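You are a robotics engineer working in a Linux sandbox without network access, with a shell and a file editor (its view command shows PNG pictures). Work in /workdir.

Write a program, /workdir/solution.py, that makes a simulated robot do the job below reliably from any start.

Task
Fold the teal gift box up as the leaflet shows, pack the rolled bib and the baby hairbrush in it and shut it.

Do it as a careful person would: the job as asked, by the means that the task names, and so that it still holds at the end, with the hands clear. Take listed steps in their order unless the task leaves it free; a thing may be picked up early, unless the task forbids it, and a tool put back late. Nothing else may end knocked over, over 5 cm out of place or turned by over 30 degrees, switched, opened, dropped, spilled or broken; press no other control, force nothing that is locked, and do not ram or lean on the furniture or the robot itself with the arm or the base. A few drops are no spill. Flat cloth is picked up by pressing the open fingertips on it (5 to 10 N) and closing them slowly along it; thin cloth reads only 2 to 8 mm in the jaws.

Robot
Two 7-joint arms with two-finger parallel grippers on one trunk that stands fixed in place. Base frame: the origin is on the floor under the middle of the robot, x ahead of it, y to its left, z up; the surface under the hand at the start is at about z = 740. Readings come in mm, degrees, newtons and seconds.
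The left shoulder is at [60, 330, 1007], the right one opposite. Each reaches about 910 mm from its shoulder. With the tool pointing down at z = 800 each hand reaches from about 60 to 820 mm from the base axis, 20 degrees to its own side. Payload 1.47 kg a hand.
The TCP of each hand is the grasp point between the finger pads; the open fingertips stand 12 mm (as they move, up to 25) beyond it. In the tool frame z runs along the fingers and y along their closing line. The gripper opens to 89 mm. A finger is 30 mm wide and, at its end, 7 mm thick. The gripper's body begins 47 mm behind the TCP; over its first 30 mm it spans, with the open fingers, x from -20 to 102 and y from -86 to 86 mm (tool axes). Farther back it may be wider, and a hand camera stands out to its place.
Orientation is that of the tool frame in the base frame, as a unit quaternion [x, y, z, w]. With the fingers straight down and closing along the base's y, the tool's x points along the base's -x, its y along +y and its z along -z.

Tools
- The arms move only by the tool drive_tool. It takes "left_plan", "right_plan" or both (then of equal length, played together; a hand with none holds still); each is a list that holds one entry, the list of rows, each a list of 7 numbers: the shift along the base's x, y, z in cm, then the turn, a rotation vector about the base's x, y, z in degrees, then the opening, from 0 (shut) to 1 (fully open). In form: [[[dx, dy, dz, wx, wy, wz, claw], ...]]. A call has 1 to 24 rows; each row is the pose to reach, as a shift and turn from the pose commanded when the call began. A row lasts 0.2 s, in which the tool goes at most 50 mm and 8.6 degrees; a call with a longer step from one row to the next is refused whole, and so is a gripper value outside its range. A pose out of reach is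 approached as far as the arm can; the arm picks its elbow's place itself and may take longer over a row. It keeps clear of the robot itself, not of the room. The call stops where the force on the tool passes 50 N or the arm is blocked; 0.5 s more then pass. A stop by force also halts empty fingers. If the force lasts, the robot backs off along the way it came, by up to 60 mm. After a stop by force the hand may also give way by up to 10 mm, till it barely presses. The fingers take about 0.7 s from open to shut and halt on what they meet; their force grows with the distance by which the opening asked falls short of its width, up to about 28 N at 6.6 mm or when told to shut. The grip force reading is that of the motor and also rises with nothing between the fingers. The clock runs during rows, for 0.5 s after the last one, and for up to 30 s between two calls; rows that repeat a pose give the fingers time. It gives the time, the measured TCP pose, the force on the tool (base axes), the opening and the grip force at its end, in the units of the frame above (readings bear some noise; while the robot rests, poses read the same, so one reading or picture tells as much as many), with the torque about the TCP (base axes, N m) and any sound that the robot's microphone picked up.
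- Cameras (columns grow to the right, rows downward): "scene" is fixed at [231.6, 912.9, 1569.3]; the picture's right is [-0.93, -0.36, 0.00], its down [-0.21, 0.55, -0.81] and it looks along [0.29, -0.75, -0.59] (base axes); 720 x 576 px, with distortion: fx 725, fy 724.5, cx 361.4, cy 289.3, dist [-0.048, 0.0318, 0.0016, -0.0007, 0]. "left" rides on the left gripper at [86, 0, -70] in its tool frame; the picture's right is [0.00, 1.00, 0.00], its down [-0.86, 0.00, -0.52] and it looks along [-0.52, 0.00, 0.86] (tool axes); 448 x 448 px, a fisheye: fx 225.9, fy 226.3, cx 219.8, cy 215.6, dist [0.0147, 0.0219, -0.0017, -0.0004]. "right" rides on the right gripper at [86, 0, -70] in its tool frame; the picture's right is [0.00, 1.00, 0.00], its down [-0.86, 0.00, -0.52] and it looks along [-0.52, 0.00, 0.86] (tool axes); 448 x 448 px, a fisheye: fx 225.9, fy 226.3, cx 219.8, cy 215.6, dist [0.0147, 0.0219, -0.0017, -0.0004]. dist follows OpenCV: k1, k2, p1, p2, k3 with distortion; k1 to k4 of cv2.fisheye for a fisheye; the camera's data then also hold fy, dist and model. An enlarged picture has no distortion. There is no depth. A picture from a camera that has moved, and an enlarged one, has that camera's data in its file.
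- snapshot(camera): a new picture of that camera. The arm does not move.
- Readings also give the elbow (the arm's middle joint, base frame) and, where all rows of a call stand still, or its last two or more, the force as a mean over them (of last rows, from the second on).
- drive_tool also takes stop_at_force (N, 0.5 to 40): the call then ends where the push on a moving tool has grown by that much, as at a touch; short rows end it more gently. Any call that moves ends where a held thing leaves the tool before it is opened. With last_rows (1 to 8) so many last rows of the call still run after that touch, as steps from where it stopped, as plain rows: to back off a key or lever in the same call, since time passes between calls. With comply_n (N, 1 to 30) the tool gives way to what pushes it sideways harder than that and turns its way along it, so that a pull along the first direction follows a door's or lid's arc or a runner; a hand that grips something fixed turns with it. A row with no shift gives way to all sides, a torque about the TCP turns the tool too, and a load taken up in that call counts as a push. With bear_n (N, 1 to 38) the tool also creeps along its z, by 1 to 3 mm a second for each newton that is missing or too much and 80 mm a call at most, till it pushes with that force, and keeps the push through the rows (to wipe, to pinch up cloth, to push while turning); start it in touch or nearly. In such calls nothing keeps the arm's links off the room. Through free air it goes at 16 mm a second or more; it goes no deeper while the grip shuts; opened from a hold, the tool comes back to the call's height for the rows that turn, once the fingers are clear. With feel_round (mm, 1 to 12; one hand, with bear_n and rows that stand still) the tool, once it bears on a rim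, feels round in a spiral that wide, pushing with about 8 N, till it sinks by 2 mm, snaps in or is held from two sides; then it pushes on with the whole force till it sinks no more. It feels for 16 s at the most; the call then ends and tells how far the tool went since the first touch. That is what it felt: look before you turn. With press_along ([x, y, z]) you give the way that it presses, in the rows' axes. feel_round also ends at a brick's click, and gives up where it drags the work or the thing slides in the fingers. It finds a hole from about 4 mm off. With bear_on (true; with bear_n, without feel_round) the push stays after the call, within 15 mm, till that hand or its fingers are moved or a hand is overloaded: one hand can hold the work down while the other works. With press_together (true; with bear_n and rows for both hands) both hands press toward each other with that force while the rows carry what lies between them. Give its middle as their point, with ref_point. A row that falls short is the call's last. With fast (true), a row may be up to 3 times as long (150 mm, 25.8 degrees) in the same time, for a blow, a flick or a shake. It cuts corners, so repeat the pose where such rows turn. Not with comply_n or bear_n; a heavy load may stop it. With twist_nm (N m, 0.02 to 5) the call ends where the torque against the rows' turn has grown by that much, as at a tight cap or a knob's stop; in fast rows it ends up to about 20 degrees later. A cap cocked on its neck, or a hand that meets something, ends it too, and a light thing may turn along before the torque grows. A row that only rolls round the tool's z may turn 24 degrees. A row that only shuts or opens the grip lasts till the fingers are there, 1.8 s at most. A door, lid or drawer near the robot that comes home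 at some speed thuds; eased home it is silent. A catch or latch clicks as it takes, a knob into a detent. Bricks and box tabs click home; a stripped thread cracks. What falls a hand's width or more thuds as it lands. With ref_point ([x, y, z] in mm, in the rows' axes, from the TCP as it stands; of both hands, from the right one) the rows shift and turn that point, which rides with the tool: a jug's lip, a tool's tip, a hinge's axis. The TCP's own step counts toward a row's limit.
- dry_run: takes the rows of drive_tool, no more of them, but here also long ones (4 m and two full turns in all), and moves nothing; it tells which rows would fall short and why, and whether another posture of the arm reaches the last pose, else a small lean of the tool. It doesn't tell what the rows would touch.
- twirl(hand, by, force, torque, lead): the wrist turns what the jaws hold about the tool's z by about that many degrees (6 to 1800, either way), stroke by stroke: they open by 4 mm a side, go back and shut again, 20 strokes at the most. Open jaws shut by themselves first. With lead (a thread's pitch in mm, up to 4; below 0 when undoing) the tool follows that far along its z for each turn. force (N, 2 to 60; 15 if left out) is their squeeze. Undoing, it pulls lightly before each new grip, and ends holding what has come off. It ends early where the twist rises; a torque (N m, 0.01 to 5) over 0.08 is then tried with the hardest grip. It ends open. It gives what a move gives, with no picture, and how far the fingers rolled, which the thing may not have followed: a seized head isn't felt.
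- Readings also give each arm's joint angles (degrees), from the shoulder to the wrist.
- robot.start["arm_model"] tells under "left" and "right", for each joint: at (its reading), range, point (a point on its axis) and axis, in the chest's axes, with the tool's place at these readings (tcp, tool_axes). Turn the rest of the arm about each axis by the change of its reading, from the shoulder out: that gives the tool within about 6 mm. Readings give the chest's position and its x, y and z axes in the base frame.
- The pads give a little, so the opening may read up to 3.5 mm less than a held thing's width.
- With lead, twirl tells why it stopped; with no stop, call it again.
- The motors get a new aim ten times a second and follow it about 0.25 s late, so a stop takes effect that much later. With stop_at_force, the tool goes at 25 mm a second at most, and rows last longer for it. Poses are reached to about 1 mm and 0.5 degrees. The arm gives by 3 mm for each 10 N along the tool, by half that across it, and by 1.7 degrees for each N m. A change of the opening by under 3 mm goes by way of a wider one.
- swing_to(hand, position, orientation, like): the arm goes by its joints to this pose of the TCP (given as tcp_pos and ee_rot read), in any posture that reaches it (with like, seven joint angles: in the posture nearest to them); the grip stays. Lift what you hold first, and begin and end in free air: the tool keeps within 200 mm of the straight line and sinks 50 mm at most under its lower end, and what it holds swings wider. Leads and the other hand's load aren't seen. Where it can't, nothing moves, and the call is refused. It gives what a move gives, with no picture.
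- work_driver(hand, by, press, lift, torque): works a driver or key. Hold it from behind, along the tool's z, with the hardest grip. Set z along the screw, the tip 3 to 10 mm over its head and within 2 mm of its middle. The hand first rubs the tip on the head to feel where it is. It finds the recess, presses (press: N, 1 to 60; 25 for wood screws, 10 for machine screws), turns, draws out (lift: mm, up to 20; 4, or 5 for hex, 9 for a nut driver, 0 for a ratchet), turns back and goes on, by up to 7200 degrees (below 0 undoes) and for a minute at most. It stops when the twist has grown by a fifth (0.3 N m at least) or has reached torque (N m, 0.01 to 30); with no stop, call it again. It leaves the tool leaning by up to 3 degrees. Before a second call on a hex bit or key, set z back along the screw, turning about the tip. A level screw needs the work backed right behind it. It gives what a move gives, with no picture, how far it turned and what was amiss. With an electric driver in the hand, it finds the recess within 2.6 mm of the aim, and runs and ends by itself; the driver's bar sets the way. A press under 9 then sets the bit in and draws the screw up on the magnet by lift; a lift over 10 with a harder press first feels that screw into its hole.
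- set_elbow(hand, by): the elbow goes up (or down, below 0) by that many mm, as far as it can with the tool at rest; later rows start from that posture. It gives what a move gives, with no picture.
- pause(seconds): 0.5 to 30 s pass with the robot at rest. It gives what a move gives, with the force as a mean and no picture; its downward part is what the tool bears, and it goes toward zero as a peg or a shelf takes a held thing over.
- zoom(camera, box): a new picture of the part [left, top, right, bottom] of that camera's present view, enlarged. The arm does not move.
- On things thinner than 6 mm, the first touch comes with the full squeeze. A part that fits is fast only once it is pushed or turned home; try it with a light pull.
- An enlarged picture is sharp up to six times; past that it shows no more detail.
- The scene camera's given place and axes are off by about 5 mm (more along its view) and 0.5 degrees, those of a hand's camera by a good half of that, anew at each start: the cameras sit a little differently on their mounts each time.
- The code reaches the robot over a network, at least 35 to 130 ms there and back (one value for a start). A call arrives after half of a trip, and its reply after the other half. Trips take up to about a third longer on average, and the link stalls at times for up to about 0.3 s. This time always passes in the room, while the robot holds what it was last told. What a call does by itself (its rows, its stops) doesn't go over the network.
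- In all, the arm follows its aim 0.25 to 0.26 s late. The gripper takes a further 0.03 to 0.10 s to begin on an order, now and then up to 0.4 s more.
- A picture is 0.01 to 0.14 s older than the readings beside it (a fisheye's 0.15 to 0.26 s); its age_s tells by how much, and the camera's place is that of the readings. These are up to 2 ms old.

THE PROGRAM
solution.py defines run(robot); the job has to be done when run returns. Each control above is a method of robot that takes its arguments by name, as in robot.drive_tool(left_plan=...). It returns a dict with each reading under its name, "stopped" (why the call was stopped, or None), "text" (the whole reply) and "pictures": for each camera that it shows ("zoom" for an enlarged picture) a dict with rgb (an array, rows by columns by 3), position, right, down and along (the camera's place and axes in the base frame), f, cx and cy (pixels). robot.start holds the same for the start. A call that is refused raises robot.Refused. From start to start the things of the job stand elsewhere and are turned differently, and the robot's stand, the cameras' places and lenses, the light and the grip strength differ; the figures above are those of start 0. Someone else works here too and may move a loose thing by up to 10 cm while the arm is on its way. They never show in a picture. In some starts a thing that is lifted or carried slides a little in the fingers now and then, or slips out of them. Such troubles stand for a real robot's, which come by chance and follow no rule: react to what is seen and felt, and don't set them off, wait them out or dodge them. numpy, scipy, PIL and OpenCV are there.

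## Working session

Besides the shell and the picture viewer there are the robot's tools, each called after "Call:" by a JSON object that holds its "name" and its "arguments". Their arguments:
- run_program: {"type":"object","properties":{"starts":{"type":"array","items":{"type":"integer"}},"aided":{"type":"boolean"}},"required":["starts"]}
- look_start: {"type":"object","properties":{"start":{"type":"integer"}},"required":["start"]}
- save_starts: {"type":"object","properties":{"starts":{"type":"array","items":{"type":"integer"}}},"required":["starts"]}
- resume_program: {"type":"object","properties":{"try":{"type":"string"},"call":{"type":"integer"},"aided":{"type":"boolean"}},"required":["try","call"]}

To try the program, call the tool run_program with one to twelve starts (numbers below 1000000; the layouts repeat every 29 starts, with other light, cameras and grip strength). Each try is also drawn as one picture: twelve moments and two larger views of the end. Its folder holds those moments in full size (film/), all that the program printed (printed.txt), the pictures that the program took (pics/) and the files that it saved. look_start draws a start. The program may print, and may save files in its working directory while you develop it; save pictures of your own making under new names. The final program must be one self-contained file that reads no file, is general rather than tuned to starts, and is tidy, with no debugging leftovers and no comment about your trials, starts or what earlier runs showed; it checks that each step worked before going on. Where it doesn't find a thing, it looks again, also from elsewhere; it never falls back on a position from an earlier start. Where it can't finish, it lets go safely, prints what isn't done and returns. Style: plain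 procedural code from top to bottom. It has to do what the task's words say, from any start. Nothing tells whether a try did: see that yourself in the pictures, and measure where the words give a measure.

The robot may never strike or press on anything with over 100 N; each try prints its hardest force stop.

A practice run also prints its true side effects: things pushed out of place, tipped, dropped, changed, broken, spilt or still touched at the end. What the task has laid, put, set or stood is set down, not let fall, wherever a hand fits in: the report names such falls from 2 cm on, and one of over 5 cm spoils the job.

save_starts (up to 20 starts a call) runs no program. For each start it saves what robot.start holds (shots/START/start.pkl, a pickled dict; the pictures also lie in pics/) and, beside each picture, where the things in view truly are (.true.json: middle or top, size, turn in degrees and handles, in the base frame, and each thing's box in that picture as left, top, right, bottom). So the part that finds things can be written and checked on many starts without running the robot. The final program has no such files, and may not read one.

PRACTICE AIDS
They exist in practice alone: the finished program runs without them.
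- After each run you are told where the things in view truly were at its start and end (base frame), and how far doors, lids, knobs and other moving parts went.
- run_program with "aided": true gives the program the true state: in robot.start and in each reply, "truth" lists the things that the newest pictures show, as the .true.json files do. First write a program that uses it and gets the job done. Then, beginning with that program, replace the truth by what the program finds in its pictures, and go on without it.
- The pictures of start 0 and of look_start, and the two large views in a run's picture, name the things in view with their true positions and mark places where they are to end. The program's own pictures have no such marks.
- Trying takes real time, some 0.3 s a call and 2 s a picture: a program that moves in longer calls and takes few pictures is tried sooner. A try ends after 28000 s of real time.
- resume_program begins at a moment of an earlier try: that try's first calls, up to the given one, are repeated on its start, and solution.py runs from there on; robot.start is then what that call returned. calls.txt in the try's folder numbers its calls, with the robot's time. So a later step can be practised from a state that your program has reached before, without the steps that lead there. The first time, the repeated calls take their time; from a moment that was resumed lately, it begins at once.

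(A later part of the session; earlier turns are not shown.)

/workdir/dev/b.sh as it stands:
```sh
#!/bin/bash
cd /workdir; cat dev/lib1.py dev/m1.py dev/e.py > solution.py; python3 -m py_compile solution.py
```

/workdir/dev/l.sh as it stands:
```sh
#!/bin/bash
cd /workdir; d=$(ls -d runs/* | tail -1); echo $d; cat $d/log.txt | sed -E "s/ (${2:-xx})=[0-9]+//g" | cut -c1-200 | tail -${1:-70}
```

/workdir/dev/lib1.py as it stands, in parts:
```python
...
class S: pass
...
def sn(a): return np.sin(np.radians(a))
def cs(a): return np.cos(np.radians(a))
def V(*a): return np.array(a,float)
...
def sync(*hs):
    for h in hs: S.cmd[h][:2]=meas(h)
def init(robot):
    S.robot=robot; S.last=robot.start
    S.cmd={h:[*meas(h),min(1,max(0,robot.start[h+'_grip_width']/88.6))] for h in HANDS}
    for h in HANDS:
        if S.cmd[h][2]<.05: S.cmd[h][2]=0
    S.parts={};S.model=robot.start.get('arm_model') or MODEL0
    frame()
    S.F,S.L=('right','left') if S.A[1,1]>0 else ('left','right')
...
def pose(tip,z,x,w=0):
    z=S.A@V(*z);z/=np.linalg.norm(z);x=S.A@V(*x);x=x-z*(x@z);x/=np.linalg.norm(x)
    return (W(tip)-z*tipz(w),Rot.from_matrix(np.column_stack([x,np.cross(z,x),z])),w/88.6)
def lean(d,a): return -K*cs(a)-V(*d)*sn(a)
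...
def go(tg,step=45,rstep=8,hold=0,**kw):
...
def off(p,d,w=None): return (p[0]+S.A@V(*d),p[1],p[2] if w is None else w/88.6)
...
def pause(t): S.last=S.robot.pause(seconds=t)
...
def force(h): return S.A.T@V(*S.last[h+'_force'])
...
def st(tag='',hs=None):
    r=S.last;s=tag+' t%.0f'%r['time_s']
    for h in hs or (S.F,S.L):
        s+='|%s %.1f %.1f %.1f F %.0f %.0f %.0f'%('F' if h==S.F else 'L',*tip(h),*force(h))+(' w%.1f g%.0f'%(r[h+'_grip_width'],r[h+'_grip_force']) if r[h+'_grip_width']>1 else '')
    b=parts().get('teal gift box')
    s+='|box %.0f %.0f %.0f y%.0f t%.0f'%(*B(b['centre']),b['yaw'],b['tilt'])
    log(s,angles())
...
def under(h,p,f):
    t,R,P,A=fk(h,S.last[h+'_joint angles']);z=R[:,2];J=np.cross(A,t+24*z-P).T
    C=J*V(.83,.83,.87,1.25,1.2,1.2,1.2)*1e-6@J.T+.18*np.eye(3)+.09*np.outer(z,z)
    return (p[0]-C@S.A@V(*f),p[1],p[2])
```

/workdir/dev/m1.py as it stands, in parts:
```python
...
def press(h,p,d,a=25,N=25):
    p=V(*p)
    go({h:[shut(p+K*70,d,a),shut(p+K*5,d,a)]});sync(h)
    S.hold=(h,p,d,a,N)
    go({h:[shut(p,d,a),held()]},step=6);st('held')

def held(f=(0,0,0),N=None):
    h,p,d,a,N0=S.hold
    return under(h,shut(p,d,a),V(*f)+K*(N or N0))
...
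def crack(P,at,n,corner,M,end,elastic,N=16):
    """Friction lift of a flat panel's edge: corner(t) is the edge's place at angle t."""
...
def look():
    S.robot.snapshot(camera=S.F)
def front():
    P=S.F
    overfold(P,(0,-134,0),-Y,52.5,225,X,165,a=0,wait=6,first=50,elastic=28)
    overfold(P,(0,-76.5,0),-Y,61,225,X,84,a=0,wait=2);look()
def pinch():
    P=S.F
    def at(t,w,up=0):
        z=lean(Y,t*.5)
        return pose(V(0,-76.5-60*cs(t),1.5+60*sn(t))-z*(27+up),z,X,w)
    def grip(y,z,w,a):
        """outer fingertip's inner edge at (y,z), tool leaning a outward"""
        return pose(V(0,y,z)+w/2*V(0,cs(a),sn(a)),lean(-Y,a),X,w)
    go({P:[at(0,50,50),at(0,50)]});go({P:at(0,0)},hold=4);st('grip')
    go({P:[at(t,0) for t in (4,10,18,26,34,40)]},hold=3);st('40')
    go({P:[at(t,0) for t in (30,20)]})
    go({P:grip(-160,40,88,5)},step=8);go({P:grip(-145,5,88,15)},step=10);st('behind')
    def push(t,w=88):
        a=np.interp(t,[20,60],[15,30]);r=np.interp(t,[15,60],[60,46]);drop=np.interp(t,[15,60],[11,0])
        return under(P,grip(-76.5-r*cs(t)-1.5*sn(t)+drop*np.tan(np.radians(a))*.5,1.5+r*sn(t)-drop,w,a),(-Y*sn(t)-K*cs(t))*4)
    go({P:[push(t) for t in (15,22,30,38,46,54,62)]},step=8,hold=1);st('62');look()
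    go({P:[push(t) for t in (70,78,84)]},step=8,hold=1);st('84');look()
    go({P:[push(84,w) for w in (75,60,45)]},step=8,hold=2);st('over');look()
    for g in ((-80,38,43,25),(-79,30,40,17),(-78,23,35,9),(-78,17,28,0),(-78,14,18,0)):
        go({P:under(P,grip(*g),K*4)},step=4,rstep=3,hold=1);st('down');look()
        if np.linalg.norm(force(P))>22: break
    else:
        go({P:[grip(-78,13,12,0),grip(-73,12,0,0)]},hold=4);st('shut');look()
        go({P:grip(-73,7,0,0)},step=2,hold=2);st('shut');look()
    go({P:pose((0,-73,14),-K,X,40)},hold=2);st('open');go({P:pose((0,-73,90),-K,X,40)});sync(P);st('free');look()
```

```bash
cd /workdir; dev/l.sh 36 'lbe|rbe' | sed -E 's/\|box[^t]*t0//'
```

```text
runs/038_start0
grip t179|F -0.1 -136.4 28.8 F -1 -2 1 w3.1 g25|L 0.3 34.5 8.9 F 0 0 23 iw=88 lfe=78 ls=81 rfe=81 rs=79 wt=3
40 t182|F -0.6 -113.9 64.2 F -3 -3 -2 w2.8 g25|L 0.3 34.5 8.9 F 1 1 22 fw=39 iw=69 lfe=78 ls=81 rfe=81 rs=79 wt=3
behind t185|F 0.2 -101.8 16.9 F 0 -1 0 w88.3 g0|L 0.5 34.8 8.8 F 0 1 23 fw=16 iw=78 lfe=78 ls=81 rfe=81 rs=79 wt=3
62 t188|F 0.9 -59.4 66.2 F -1 -3 -1 w88.9 g2|L 0.4 34.9 8.8 F 0 1 23 fw=65 iw=78 lfe=83 ls=78 rfe=83 rs=79 wt=3
84 t190|F 0.5 -42.6 71.1 F -0 -4 2 w88.9 g2|L 0.5 34.9 8.8 F 1 1 22 fw=86 iw=78 lfe=88 ls=78 rfe=88 rs=78 wt=3
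over t192|F -0.3 -60.8 59.9 F 2 -3 2 w46.0 g0|L 0.4 34.9 8.8 F 1 0 22 fw=86 iw=78 lfe=89 ls=78 rfe=89 rs=78 wt=3
down t194|F -0.2 -57.9 48.7 F 0 -0 6 w43.7 g2|L 0.5 34.9 8.9 F 0 1 22 fw=90 iw=93 lfe=93 ls=79 rfe=92 rs=79 wt=3
down t195|F -0.0 -57.3 46.2 F -9 -2 23 w41.8 g8|L 0.4 34.9 8.8 F 2 0 21 fw=91 iw=98 lfe=94 ls=80 rfe=94 rs=80 wt=4
open t198|F 0.6 -58.7 30.5 F -9 11 25 w43.0 g12|L 0.5 34.8 8.8 F 2 -1 22 fw=89 iw=112 lfe=90 ls=84 rfe=90 rs=84 wt=21
   ! stopped in row 2 (right hand): the held thing left the tool; the commanded pose is now the measured one
free t199|F -0.3 -69.2 49.7 F 1 -2 5 w40.6 g2|L -0.2 34.1 9.4 F -1 -1 1 fw=39 iw=107 lfe=80 ls=85 rfe=79 rs=84 wt=10
```

```bash
cd /workdir && python3 - <<'E'
s=open('dev/m1.py').read()
a=s.index("    go({P:[push(t) for t in (70,78,84)]}");b=s.index("        go({P:under(P,grip(*g),K*4)}")
s=s[:a]+'''    go({P:[push(t) for t in (68,74)]},step=8,hold=1);st('74')
    go({P:[push(74,w) for w in (75,60,48)]},step=8,hold=2);st('over');look()
    for g in ((-88,39,46,27),(-87,35,44,22),(-85,30,42,17),(-82,23,37,9),(-79,17,28,0),(-78,14,18,0)):
'''+s[b:]
s=s.replace("go({P:pose((0,-73,14),-K,X,40)},hold=2);st('open');go({P:pose((0,-73,90),-K,X,40)})","go({P:off(S.cmd[P],(0,0,0),45)},hold=2);st('open');go({P:pose((0,-73,90),-K,X,40)})")
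s+='''def nudge(P,sx,y=-50):
    at=lambda x,z:pose((sx*(x+15),y,z),-K,X)
    go({P:[at(118,90),at(118,38),at(104,38)]});go({P:at(96.5,38)},step=3,hold=2);st('nudge')
    go({P:[at(118,38),at(118,90)]});sync(P);st('nudged')
'''
open('dev/m1.py','w').write(s)
E
cat > dev/e.py <<'E'
def run(robot):
    init(robot);F,L=S.F,S.L
    S.cmd[F][2]=0
    nudge(F,1);go({F:pose((0,-120,95),-K,X)});nudge(F,-1)
    pinch()
E
dev/b.sh
```

```text
(no output)
```

Call:
{"name": "resume_program", "arguments": {"try": "036_start0", "call": 81, "aided": true}}

```text
start 0: the program ran to its end; ended at 219 s after 37 calls; force stops 0; side effects: gift box is still touched; picture: runs/039_start0/film.png
truly, at the start (base frame, mm): teal gift box middle [609.0, -131.0, 741.0], turned -7.0 degrees; rolled bib middle [717.0, 280.0, 753.0], turned 29.0 degrees; teal gift box inside top [609.0, -130.0, 743.0], turned -7.0 degrees; baby hairbrush middle [629.0, -412.0, 752.0], turned 24.0 degrees; teal gift box left front ear middle [475.0, -218.0, 741.0], turned to -0.0 degrees (shut 90.0, open 0.0); teal gift box inner wall middle [590.0, -293.0, 741.0], turned to -0.0 degrees (shut 90.0, open 0.0); teal gift box wall top middle [593.0, -264.0, 741.0], turned to -0.0 degrees (shut 90.0, open 0.0); teal gift box front wall middle [597.0, -234.0, 741.0], turned to -0.0 degrees (shut 90.0, open 0.0); teal gift box left lid wing middle [522.0, 85.0, 741.0], turned to 0.0 degrees (shut 90.0, open 0.0); teal gift box left back ear middle [499.0, -15.0, 741.0], turned to 0.0 degrees (shut 90.0, open 0.0); teal gift box left side middle [487.0, -117.0, 741.0], turned to 0.0 degrees (shut 90.0, open 0.0); teal gift box lid middle [633.0, 68.0, 741.0], turned to 0.0 degrees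 (shut 90.0, open 0.0); thumb nut middle [525.0, -560.0, 748.0], turned 90.0 degrees; teal gift box back wall middle [622.0, -29.0, 741.0], turned to -0.0 degrees (shut 90.0, open 0.0); teal gift box right front ear middle [719.0, -248.0, 741.0], turned to -0.0 degrees (shut 90.0, open 0.0); teal gift box lid flap middle [644.0, 161.0, 741.0], turned to 0.0 degrees (shut 90.0, open 0.0)
truly, at the end (base frame, mm): teal gift box middle [556.0, -142.0, 741.0], turned -3.0 degrees; rolled bib middle [717.0, 280.0, 753.0], turned 29.0 degrees; teal gift box inside top [556.0, -140.0, 743.0], turned -3.0 degrees; baby hairbrush middle [629.0, -412.0, 752.0], turned 24.0 degrees; teal gift box back wall middle [561.0, -38.0, 741.0], turned to 0.0 degrees (shut 90.0, open 0.0); teal gift box inner wall middle [551.0, -226.0, 796.0], turned to 87.5 degrees (shut 90.0, open 0.0); teal gift box left back ear middle [490.0, -59.0, 770.0], turned to 79.3 degrees (shut 90.0, open 0.0); teal gift box right back ear middle [629.0, -67.0, 770.0], turned to 79.4 degrees (shut 90.0, open 0.0); teal gift box wall top middle [550.0, -251.0, 787.0], turned to 27.6 degrees (shut 90.0, open 0.0); teal gift box front wall middle [551.0, -234.0, 763.0], turned to 52.3 degrees (shut 90.0, open 0.0); teal gift box left front ear middle [482.0, -214.0, 770.0], turned to 83.8 degrees (shut 90.0, open 0.0); teal gift box right front ear middle [621.0, -221.0, 770.0], turned to 83.8 degrees (shut 90.0, open 0.0); teal gift box left side middle [457.0, -137.0, 768.0], turned to 85.3 degrees (shut 90.0, open 0.0); teal gift box right side middle [654.0, -147.0, 768.0], turned to 85.3 degrees (shut 90.0, open 0.0); teal gift box lid middle [566.0, 59.0, 741.0], turned to -0.0 degrees (shut 90.0,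 open 0.0); teal gift box left lid wing middle [454.0, 68.0, 742.0], turned to 0.0 degrees (shut 90.0, open 0.0)
truly, parts that move: teal gift box left front ear turns from 90 (shut) to 0 (open) degrees: -0 at the start, -0 to 104.3 on the way, 83.8 at the end; teal gift box inner wall turns from 90 (shut) to 0 (open) degrees: -0 at the start, -0 to 129.2 on the way, 87.5 at the end; teal gift box wall top turns from 90 (shut) to 0 (open) degrees: -0 at the start, -0 to 58.5 on the way, 27.6 at the end; teal gift box front wall turns from 90 (shut) to 0 (open) degrees: -0 at the start, -0 to 90.5 on the way, 52.3 at the end; teal gift box left lid wing turns from 90 (shut) to 0 (open) degrees: 0 at the start, 0 to 0 on the way, 0 at the end; teal gift box left back ear turns from 90 (shut) to 0 (open) degrees: 0 at the start, 0 to 79.7 on the way, 79.3 at the end; teal gift box left side turns from 90 (shut) to 0 (open) degrees: 0 at the start, 0 to 90.7 on the way, 85.3 at the end; teal gift box lid turns from 90 (shut) to 0 (open) degrees: 0 at the start, -0.1 to 0.1 on the way, -0 at the end
```

```bash
cd /workdir; dev/l.sh 36 'lbe|rbe' | sed -E 's/\|box[^t]*t0//'
```

```text
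runs/039_start0
nudge t180|F 112.3 -49.4 38.0 F 2 1 0|L 0.2 34.4 8.8 F 0 1 22 iw=91 lfe=78 ls=81 rfe=81 rs=92 wt=3
nudged t181|F 133.6 -49.6 89.7 F 0 -0 -1|L 0.2 34.4 8.9 F 0 1 23 iw=91 lfe=78 ls=81 rfe=81 rs=83 wt=3
nudge t186|F -112.0 -49.5 37.9 F 0 0 0|L 0.2 34.4 8.8 F 0 0 23 iw=91 lfe=78 ls=91 rfe=81 rs=83 wt=3
nudged t187|F -133.6 -49.9 91.7 F -0 -0 1|L 0.2 34.4 8.8 F 1 1 22 iw=91 lfe=78 ls=85 rfe=81 rs=83 wt=3
grip t191|F -0.1 -136.4 27.4 F -3 -1 -1 w3.4 g25|L 0.4 34.5 8.8 F 2 0 21 iw=87 lfe=78 ls=85 rfe=81 rs=83 wt=3
40 t193|F -0.1 -114.5 63.4 F -3 -1 -2 w3.0 g25|L 0.4 34.5 8.8 F 0 0 22 fw=39 iw=69 lfe=78 ls=83 rfe=81 rs=83 wt=3
behind t197|F 0.0 -102.7 15.8 F 0 0 -0 w88.4 g0|L 0.4 34.6 8.8 F -0 0 21 fw=16 iw=79 lfe=78 ls=83 rfe=81 rs=83 wt=3
62 t200|F 1.3 -60.1 65.6 F -1 -4 0 w89.0 g2|L 0.4 34.5 8.9 F 1 0 22 fw=64 iw=79 lfe=83 ls=80 rfe=84 rs=81 wt=3
74 t201|F 1.0 -51.9 69.1 F 1 -3 0 w89.0 g2|L 0.3 34.6 8.9 F 1 1 22 fw=75 iw=79 lfe=86 ls=79 rfe=86 rs=81 wt=3
over t203|F -0.3 -67.1 57.8 F 1 -1 -0 w48.7 g1|L 0.3 34.6 8.9 F 1 1 22 fw=77 iw=88 lfe=86 ls=79 rfe=87 rs=80 wt=4
down t205|F -0.6 -64.5 50.0 F -0 1 6 w46.6 g3|L 0.4 34.7 8.8 F 0 1 22 fw=80 iw=96 lfe=91 ls=80 rfe=87 rs=80 wt=5
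down t206|F -0.6 -60.5 46.7 F -4 5 12 w46.6 g6|L 0.4 34.7 8.8 F 2 -0 21 fw=85 iw=98 lfe=98 ls=82 rfe=88 rs=80 wt=5
down t207|F -0.6 -56.7 43.8 F -8 5 19 w45.3 g12|L 0.4 34.7 8.8 F 2 -1 21 fw=90 iw=101 lfe=104 ls=84 rfe=94 rs=82 wt=4
   ! stopped in row 3 (right hand): the held thing left the tool; the commanded pose is now the measured one
down t208|F -0.8 -62.5 29.9 F -0 1 2 w37.2 g0|L 0.8 35.7 9.7 F 0 0 1 fw=89 iw=122 lfe=90 ls=87 rfe=90 rs=85 wt=7
   ! stopped in row 6 (right hand): the held thing left the tool; the commanded pose is now the measured one
down t210|F 0.5 -63.4 21.4 F 1 -0 0 w31.3 g7|L -0.2 35.1 9.6 F 0 1 1 fw=90 iw=129 lfe=90 ls=87 rfe=90 rs=86 wt=16
down t212|F 0.9 -68.8 16.8 F -2 -0 8 w20.5 g10|L -0.2 34.9 9.5 F 1 0 0 fw=90 iw=126 lfe=90 ls=87 rfe=90 rs=87 wt=36
shut t214|F 0.8 -74.1 13.5 F -0 -1 4 w9.2 g26|L 0.1 35.0 9.6 F -0 0 1 fw=90 iw=122 lfe=90 ls=88 rfe=90 rs=88 wt=58
shut t216|F 1.4 -73.7 13.4 F -6 -3 15 w9.2 g26|L -0.2 34.9 9.7 F 1 -0 0 fw=90 iw=121 lfe=90 ls=88 rfe=90 rs=88 wt=58
open t218|F 1.6 -73.8 15.0 F -0 0 1 w45.2 g1|L 0.1 34.8 9.5 F 0 -1 -0 fw=89 iw=114 lfe=90 ls=88 rfe=90 rs=88 wt=37
free t219|F -1.5 -73.6 89.2 F -1 0 -1 w40.3 g0|L -0.1 35.0 9.5 F 0 0 0 fw=52 iw=88 lfe=84 ls=85 rfe=84 rs=85 wt=28
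```

```bash
cd /workdir && python3 - <<'E'
s=open('dev/m1.py').read()
a=s.index("def front(");b=s.index("def pinch(")
s=s[:a]+'''def front():
    P,H=S.F,S.hold[0];n=-Y;M=225
    at=lambda u,z:pose((0,-76.5-u-9,z),-K,-Y)
    def chain(a,b,r=50):
        c=min(b/2,20);return V(53*cs(a)+7*cs(a+b-c)+r*cs(a+b)+1.5*sn(a+b),1.5+53*sn(a)+7*sn(a+b-c)+r*sn(a+b)-1.5*cs(a+b))
    crack(P,at,n,lambda t:chain(0,t),M,42,28,N=14)
    def edge(a,b):
        u,z=chain(a,b);return under(P,at(u+6,max(2,z-14)),n*M/max(z,35)*min(1,b/30))
    def face(a,b,r=36):
        u,z=chain(a,b,r);return under(P,at(u+6,z),(n*sn(a+b)-K*cs(a+b))*M/(r+7))
    go({P:[edge(0,12),edge(2,22),edge(6,32),edge(10,42)],H:held(-n*3)},step=6,hold=1);st('42')
    go({P:[edge(10,55),edge(10,68),face(10,80)]},step=6,hold=1);st('80')
    go({P:[face(8,95),face(5,110),face(0,125)],H:held()},step=6,hold=1);st('125')
    go({P:[face(0,140),face(0,155),face(0,165)]},step=6,hold=1);st('165');look()
    pause(6);st('165')
    go({P:[face(0,b) for b in (145,125,105,85)]+[at(85,50),at(85,95)]});sync(P);st('free');look()
'''+s[b:]
open('dev/m1.py','w').write(s)
E
cat > dev/e.py <<'E'
def run(robot):
    init(robot);F,L=S.F,S.L
    press(L,(0,35,3),Y)
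    front()
E
dev/b.sh
```

```text
(no output)
```

Call:
{"name": "resume_program", "arguments": {"try": "032_start0", "call": 68, "aided": true}}

```text
start 0: the program ran to its end; ended at 179 s after 17 calls; force stops 0; side effects: gift box is still touched; picture: runs/040_start0/film.png
truly, at the start (base frame, mm): teal gift box middle [609.0, -131.0, 741.0], turned -7.0 degrees; rolled bib middle [717.0, 280.0, 753.0], turned 29.0 degrees; teal gift box inside top [609.0, -130.0, 743.0], turned -7.0 degrees; baby hairbrush middle [629.0, -412.0, 752.0], turned 24.0 degrees; teal gift box left front ear middle [475.0, -218.0, 741.0], turned to -0.0 degrees (shut 90.0, open 0.0); teal gift box inner wall middle [590.0, -293.0, 741.0], turned to -0.0 degrees (shut 90.0, open 0.0); teal gift box wall top middle [593.0, -264.0, 741.0], turned to -0.0 degrees (shut 90.0, open 0.0); teal gift box front wall middle [597.0, -234.0, 741.0], turned to -0.0 degrees (shut 90.0, open 0.0); teal gift box left lid wing middle [522.0, 85.0, 741.0], turned to 0.0 degrees (shut 90.0, open 0.0); teal gift box left back ear middle [499.0, -15.0, 741.0], turned to 0.0 degrees (shut 90.0, open 0.0); teal gift box left side middle [487.0, -117.0, 741.0], turned to 0.0 degrees (shut 90.0, open 0.0); teal gift box lid middle [633.0, 68.0, 741.0], turned to 0.0 degrees (shut 90.0, open 0.0); thumb nut middle [525.0, -560.0, 748.0], turned 90.0 degrees; teal gift box back wall middle [622.0, -29.0, 741.0], turned to -0.0 degrees (shut 90.0, open 0.0); teal gift box right front ear middle [719.0, -248.0, 741.0], turned to -0.0 degrees (shut 90.0, open 0.0); teal gift box lid flap middle [644.0, 161.0, 741.0], turned to 0.0 degrees (shut 90.0, open 0.0)
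truly, at the end (base frame, mm): teal gift box middle [554.0, -128.0, 741.0], turned -3.0 degrees; rolled bib middle [717.0, 280.0, 753.0], turned 29.0 degrees; teal gift box inside top [554.0, -127.0, 743.0], turned -3.0 degrees; baby hairbrush middle [629.0, -412.0, 752.0], turned 24.0 degrees; teal gift box back wall middle [559.0, -25.0, 741.0], turned to 0.1 degrees (shut 90.0, open 0.0); teal gift box left back ear middle [486.0, -46.0, 772.0], turned to 79.7 degrees (shut 90.0, open 0.0); teal gift box right back ear middle [631.0, -54.0, 773.0], turned to 79.8 degrees (shut 90.0, open 0.0); teal gift box inner wall middle [548.0, -255.0, 774.0], turned to 9.4 degrees (shut 90.0, open 0.0); teal gift box left side middle [454.0, -123.0, 768.0], turned to 81.1 degrees (shut 90.0, open 0.0); teal gift box right side middle [655.0, -133.0, 768.0], turned to 79.3 degrees (shut 90.0, open 0.0); teal gift box wall top middle [548.0, -258.0, 745.0], turned to 87.0 degrees (shut 90.0, open 0.0); teal gift box front wall middle [549.0, -231.0, 742.0], turned to -0.0 degrees (shut 90.0, open 0.0); teal gift box right front ear middle [623.0, -209.0, 773.0], turned to 81.3 degrees (shut 90.0, open 0.0); teal gift box left front ear middle [478.0, -204.0, 772.0], turned to 77.6 degrees (shut 90.0, open 0.0); teal gift box lid middle [564.0, 73.0, 742.0], turned to -0.1 degrees (shut 90.0, open 0.0); teal gift box left lid wing middle [452.0, 81.0, 742.0], turned to 0.0 degrees (shut 90.0, open 0.0)
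truly, parts that move: teal gift box left front ear turns from 90 (shut) to 0 (open) degrees: -0 at the start, -0 to 96.7 on the way, 77.6 at the end; teal gift box inner wall turns from 90 (shut) to 0 (open) degrees: -0 at the start, -0 to 22.5 on the way, 9.4 at the end; teal gift box wall top turns from 90 (shut) to 0 (open) degrees: -0 at the start, -0 to 148 on the way, 87 at the end; teal gift box front wall turns from 90 (shut) to 0 (open) degrees: -0 at the start, -0.1 to 7.6 on the way, -0 at the end; teal gift box left lid wing turns from 90 (shut) to 0 (open) degrees: 0 at the start, 0 to 0 on the way, 0 at the end; teal gift box left back ear turns from 90 (shut) to 0 (open) degrees: 0 at the start, 0 to 79.8 on the way, 79.7 at the end; teal gift box left side turns from 90 (shut) to 0 (open) degrees: 0 at the start, 0 to 81.4 on the way, 81.1 at the end; teal gift box lid turns from 90 (shut) to 0 (open) degrees: 0 at the start, -0.1 to 0 on the way, -0.1 at the end
```

```bash
cd /workdir; dev/l.sh 36 'lbe|rbe' | sed -E 's/\|L[^|]*\|box[^t]*t0//'; tail -3 $(ls -d runs/* | tail -1)/calls.txt
```

```text
runs/040_start0
held t147|F 0.8 -169.3 96.8 F 1 1 1 lfe=78 ls=81 rfe=81 rs=79
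touch t152|F -1.7 -202.0 -0.0 F -1 -8 5 lfe=78 ls=81 rfe=81 rs=79
edge 0.5 t154|F -1.7 -201.9 -0.0 F -1 -13 5 lfe=78 ls=81 rfe=81 rs=79
first t157|F -2.0 -196.8 25.5 F -1 -15 2 iw=13 lfe=78 ls=81 rfe=81 rs=79 wt=13
first t158|F -1.8 -190.3 34.7 F -0 -15 6 iw=20 lfe=78 ls=81 rfe=81 rs=79 wt=19
rest t160|F -1.4 -217.3 2.4 F -0 -0 1 iw=5 lfe=78 ls=81 rfe=81 rs=79 wt=5
42 t163|F -0.3 -184.1 39.9 F -3 -8 4 fw=6 iw=20 lfe=78 ls=81 rfe=81 rs=79 wt=22
80 t166|F 0.5 -146.6 54.2 F -0 -4 1 fw=8 iw=22 lfe=78 ls=81 rfe=81 rs=79 wt=61
125 t168|F 0.0 -121.3 39.9 F -0 -2 2 iw=20 lfe=78 ls=81 rfe=81 rs=79 wt=105
165 t169|F -0.6 -103.3 15.5 F 1 -1 3 iw=19 lfe=97 ls=81 rfe=96 rs=79 wt=146
165 t176|F -0.6 -103.2 15.4 F 0 0 4 iw=18 lfe=97 ls=81 rfe=97 rs=79 wt=148
free t179|F -0.1 -169.8 94.2 F 0 -1 -1 iw=9 lfe=78 ls=81 rfe=81 rs=79 wt=87
83 176.0 s pause
84 178.6 s drive_tool
85 178.6 s snapshot
```

```bash
cd /workdir && python3 - <<'E'
s=open('dev/m1.py').read()
a=s.index("def pinch(");b=s.index("def nudge(")
s=s[:a]+'''def pinch():
    P=S.F
    def at(t,w,up=0):
        z=lean(Y,t*.5)
        return pose(V(0,-76.5-53*cs(t),1.5+53*sn(t))-z*(32+up),z,X,w)
    def grip(y,z,w,a):
        """outer fingertip's inner edge at (y,z), tool leaning a outward"""
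        return pose(V(0,y,z)+w/2*V(0,cs(a),sn(a)),lean(-Y,a),X,w)
    go({P:[at(0,50,50),at(0,50)]});go({P:at(0,0)},hold=4);st('grip')
    go({P:[at(t,0) for t in (4,10,18,26,34,40)]},hold=3);st('40')
    go({P:[at(t,0) for t in (30,20)]})
    go({P:grip(-155,40,88,5)},step=8);go({P:grip(-138,4,88,15)},step=10);st('behind')
    def push(t,w=88):
        a=np.interp(t,[20,60],[15,30]);r=np.interp(t,[15,60],[53,42]);drop=np.interp(t,[15,60],[11,0])
        return under(P,grip(-76.5-r*cs(t)-1.5*sn(t)+drop*np.tan(np.radians(a))*.5,1.5+r*sn(t)-drop,w,a),(-Y*sn(t)-K*cs(t))*4)
    go({P:[push(t) for t in (15,22,30,38,46,54,62)]},step=8,hold=1);st('62');look()
    go({P:[push(t) for t in (68,74)]},step=8,hold=1);st('74')
    go({P:[push(78,w) for w in (75,60,48)]},step=8,hold=2);st('over');look()
    for g in ((-85,36,46,25),(-84,32,44,21),(-83,27,42,16),(-81,21,37,9),(-79,16,28,0),(-78,13,20,0),(-78,12,14,0)):
        go({P:under(P,grip(*g),K*4)},step=4,rstep=3,hold=1);st('down');look()
        if np.linalg.norm(force(P))>22: break
    else:
        go({P:[grip(-73,12,0,0)]},hold=4);st('shut');look()
    go({P:off(S.cmd[P],(0,0,0),45)},hold=2);st('open');go({P:pose((0,-73,90),-K,X,40)});sync(P);st('free');look()
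'''+s[b:]
open('dev/m1.py','w').write(s)
E
cat > dev/e.py <<'E'
def run(robot):
    init(robot);F,L=S.F,S.L
    S.cmd[F][2]=0
    go({F:pose((0,-120,100),-K,X)})
    nudge(F,1);go({F:pose((0,-120,95),-K,X)});nudge(F,-1)
    pinch()
E
dev/b.sh
```

```text
(no output)
```

Call:
{"name": "resume_program", "arguments": {"try": "040_start0", "call": 84, "aided": true}}

```text
start 0: the program ran to its end; ended at 225 s after 38 calls; force stops 0; side effects: gift box is still touched; picture: runs/041_start0/film.png
truly, at the start (base frame, mm): teal gift box middle [609.0, -131.0, 741.0], turned -7.0 degrees; rolled bib middle [717.0, 280.0, 753.0], turned 29.0 degrees; teal gift box inside top [609.0, -130.0, 743.0], turned -7.0 degrees; baby hairbrush middle [629.0, -412.0, 752.0], turned 24.0 degrees; teal gift box left front ear middle [475.0, -218.0, 741.0], turned to -0.0 degrees (shut 90.0, open 0.0); teal gift box inner wall middle [590.0, -293.0, 741.0], turned to -0.0 degrees (shut 90.0, open 0.0); teal gift box wall top middle [593.0, -264.0, 741.0], turned to -0.0 degrees (shut 90.0, open 0.0); teal gift box front wall middle [597.0, -234.0, 741.0], turned to -0.0 degrees (shut 90.0, open 0.0); teal gift box left lid wing middle [522.0, 85.0, 741.0], turned to 0.0 degrees (shut 90.0, open 0.0); teal gift box left back ear middle [499.0, -15.0, 741.0], turned to 0.0 degrees (shut 90.0, open 0.0); teal gift box left side middle [487.0, -117.0, 741.0], turned to 0.0 degrees (shut 90.0, open 0.0); teal gift box lid middle [633.0, 68.0, 741.0], turned to 0.0 degrees (shut 90.0, open 0.0); thumb nut middle [525.0, -560.0, 748.0], turned 90.0 degrees; teal gift box back wall middle [622.0, -29.0, 741.0], turned to -0.0 degrees (shut 90.0, open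 0.0); teal gift box right front ear middle [719.0, -248.0, 741.0], turned to -0.0 degrees (shut 90.0, open 0.0); teal gift box lid flap middle [644.0, 161.0, 741.0], turned to 0.0 degrees (shut 90.0, open 0.0)
truly, at the end (base frame, mm): teal gift box middle [556.0, -134.0, 741.0], turned -3.0 degrees; rolled bib middle [717.0, 280.0, 753.0], turned 29.0 degrees; teal gift box inside top [557.0, -132.0, 743.0], turned -3.0 degrees; baby hairbrush middle [629.0, -412.0, 752.0], turned 24.0 degrees; teal gift box inner wall middle [552.0, -214.0, 796.0], turned to 36.8 degrees (shut 90.0, open 0.0); teal gift box back wall middle [562.0, -31.0, 741.0], turned to 0.0 degrees (shut 90.0, open 0.0); teal gift box left back ear middle [491.0, -52.0, 770.0], turned to 79.3 degrees (shut 90.0, open 0.0); teal gift box right back ear middle [630.0, -59.0, 770.0], turned to 79.3 degrees (shut 90.0, open 0.0); teal gift box wall top middle [551.0, -241.0, 786.0], turned to 75.7 degrees (shut 90.0, open 0.0); teal gift box front wall middle [552.0, -227.0, 762.0], turned to 51.3 degrees (shut 90.0, open 0.0); teal gift box left front ear middle [484.0, -206.0, 770.0], turned to 84.7 degrees (shut 90.0, open 0.0); teal gift box left side middle [459.0, -129.0, 768.0], turned to 86.7 degrees (shut 90.0, open 0.0); teal gift box right front ear middle [621.0, -213.0, 770.0], turned to 84.7 degrees (shut 90.0, open 0.0); teal gift box right side middle [654.0, -139.0, 768.0], turned to 86.7 degrees (shut 90.0, open 0.0); teal gift box lid middle [567.0, 67.0, 741.0], turned to -0.0 degrees (shut 90.0, open 0.0); teal gift box left lid wing middle [455.0, 76.0, 742.0], turned to 0.0 degrees (shut 90.0, open 0.0)
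truly, parts that move: teal gift box left front ear turns from 90 (shut) to 0 (open) degrees: -0 at the start, -0 to 96.7 on the way, 84.7 at the end; teal gift box inner wall turns from 90 (shut) to 0 (open) degrees: -0 at the start, -0 to 78.2 on the way, 36.8 at the end; teal gift box wall top turns from 90 (shut) to 0 (open) degrees: -0 at the start, -0 to 148 on the way, 75.7 at the end; teal gift box front wall turns from 90 (shut) to 0 (open) degrees: -0 at the start, -0.1 to 88.9 on the way, 51.3 at the end; teal gift box left lid wing turns from 90 (shut) to 0 (open) degrees: 0 at the start, 0 to 0 on the way, 0 at the end; teal gift box left back ear turns from 90 (shut) to 0 (open) degrees: 0 at the start, 0 to 79.8 on the way, 79.3 at the end; teal gift box left side turns from 90 (shut) to 0 (open) degrees: 0 at the start, 0 to 91.7 on the way, 86.7 at the end; teal gift box lid turns from 90 (shut) to 0 (open) degrees: 0 at the start, -0.1 to 0 on the way, -0 at the end
```

```bash
cd /workdir; dev/l.sh 36 'lbe|rbe' | sed -E 's/\|box[^t]*t0//'
```

```text
runs/041_start0
nudge t185|F 112.5 -50.4 38.4 F 1 0 1|L 0.3 34.6 8.9 F 1 1 23 iw=9 lfe=78 ls=81 rfe=81 rs=91 wt=87
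nudged t186|F 133.7 -50.6 89.7 F -1 0 -1|L 0.3 34.6 8.9 F 0 -0 22 iw=9 lfe=78 ls=81 rfe=81 rs=83 wt=87
nudge t191|F -111.4 -49.0 38.8 F -0 -1 0|L 0.3 34.6 8.9 F -0 -0 22 iw=9 lfe=78 ls=92 rfe=81 rs=83 wt=87
nudged t193|F -133.5 -48.5 91.2 F -1 1 -0|L 0.3 34.5 8.9 F 0 1 22 iw=9 lfe=78 ls=85 rfe=81 rs=83 wt=87
grip t197|F 0.2 -131.0 33.4 F -0 0 1 w3.2 g25|L 0.2 34.5 8.9 F 1 0 23 iw=8 lfe=78 ls=85 rfe=81 rs=83 wt=82
40 t199|F -0.4 -109.0 64.4 F 1 -3 -3 w3.2 g24|L 0.1 34.3 8.9 F 1 1 23 fw=37 iw=6 lfe=78 ls=84 rfe=81 rs=83 wt=68
behind t203|F -0.2 -96.9 15.5 F 2 0 1 w88.4 g0|L 0.1 34.4 8.9 F -1 1 22 fw=10 iw=7 lfe=78 ls=83 rfe=81 rs=83 wt=80
62 t206|F 0.8 -60.6 61.4 F 0 -3 -1 w88.9 g2|L 0.1 34.5 8.9 F 0 0 23 fw=61 iw=8 lfe=82 ls=80 rfe=83 rs=81 wt=82
74 t208|F 0.9 -53.0 64.3 F -0 -5 1 w88.9 g2|L 0.1 34.5 8.9 F 1 2 23 fw=72 iw=8 lfe=90 ls=80 rfe=88 rs=81 wt=78
over t209|F 0.4 -64.7 55.1 F 2 -2 2 w48.5 g2|L 0.1 34.5 8.9 F -1 -0 23 fw=79 iw=11 lfe=95 ls=83 rfe=93 rs=83 wt=76
   ! stopped in row 3 (right hand): the held thing left the tool; the commanded pose is now the measured one
down t211|F 0.4 -65.2 50.7 F 1 -1 -1 w46.2 g1|L 0.6 35.5 9.6 F -0 2 1|box 1 3 2 y-3 t1 fw=72 iw=10 lfe=88 ls=88 rfe=88 rs=88 wt=90
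down t213|F 0.9 -62.3 44.9 F -3 -1 12 w45.1 g3|L -0.1 34.7 9.1 F -1 0 2 fw=75 iw=20 lfe=89 ls=90 rfe=89 rs=90 wt=88
down t214|F 1.4 -61.1 42.2 F -5 -2 19 w44.4 g8|L 0.1 34.9 9.2 F 1 0 1 fw=77 iw=43 lfe=90 ls=90 rfe=90 rs=90 wt=73
   ! stopped in row 4 (right hand): the held thing left the tool; the commanded pose is now the measured one
down t215|F 2.1 -60.7 34.3 F 2 1 1 w37.0 g1|L -0.1 34.5 9.2 F 0 0 1 fw=86 iw=44 lfe=89 ls=90 rfe=89 rs=90 wt=83
down t219|F -1.0 -65.9 12.9 F 0 0 -1 w28.9 g1|L 0.0 34.4 9.5 F -0 -0 0 fw=89 iw=59 lfe=90 ls=90 rfe=90 rs=90 wt=96
down t220|F -1.2 -67.9 12.1 F 0 2 2 w24.3 g13|L -0.1 34.3 9.4 F -1 -1 1 fw=89 iw=65 lfe=90 ls=90 rfe=90 rs=90 wt=96
down t221|F -0.8 -69.9 12.4 F -0 2 7 w23.0 g23|L -0.1 34.5 9.4 F 1 -0 0 fw=89 iw=72 lfe=90 ls=90 rfe=90 rs=90 wt=90
shut t222|F 0.5 -72.9 12.2 F 0 1 4 w21.2 g25|L -0.0 34.5 9.3 F 0 -0 1 fw=89 iw=78 lfe=90 ls=90 rfe=90 rs=90 wt=86
open t224|F -0.6 -73.4 11.8 F 0 -0 -0 w45.4 g0|L -0.1 34.4 9.4 F -1 -0 -0 fw=89 iw=78 lfe=90 ls=90 rfe=90 rs=90 wt=86
free t225|F -1.2 -74.0 90.6 F 0 -0 0 w40.5 g0|L -0.1 34.4 9.4 F 1 -0 0 fw=51 iw=37 lfe=85 ls=87 rfe=85 rs=87 wt=76
```

```bash
cd /workdir; ls; ls dev; ls runs | tail -5
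```

```text
__pycache__
dev
pics
runs
shots
solution.py
start0
tmp
b.sh
e.py
fitc.py
kin.py
l.sh
lay.py
lib0.py
lib1.py
m1.py
mont.py
rect.py
037_start0
038_start0
039_start0
040_start0
041_start0
```

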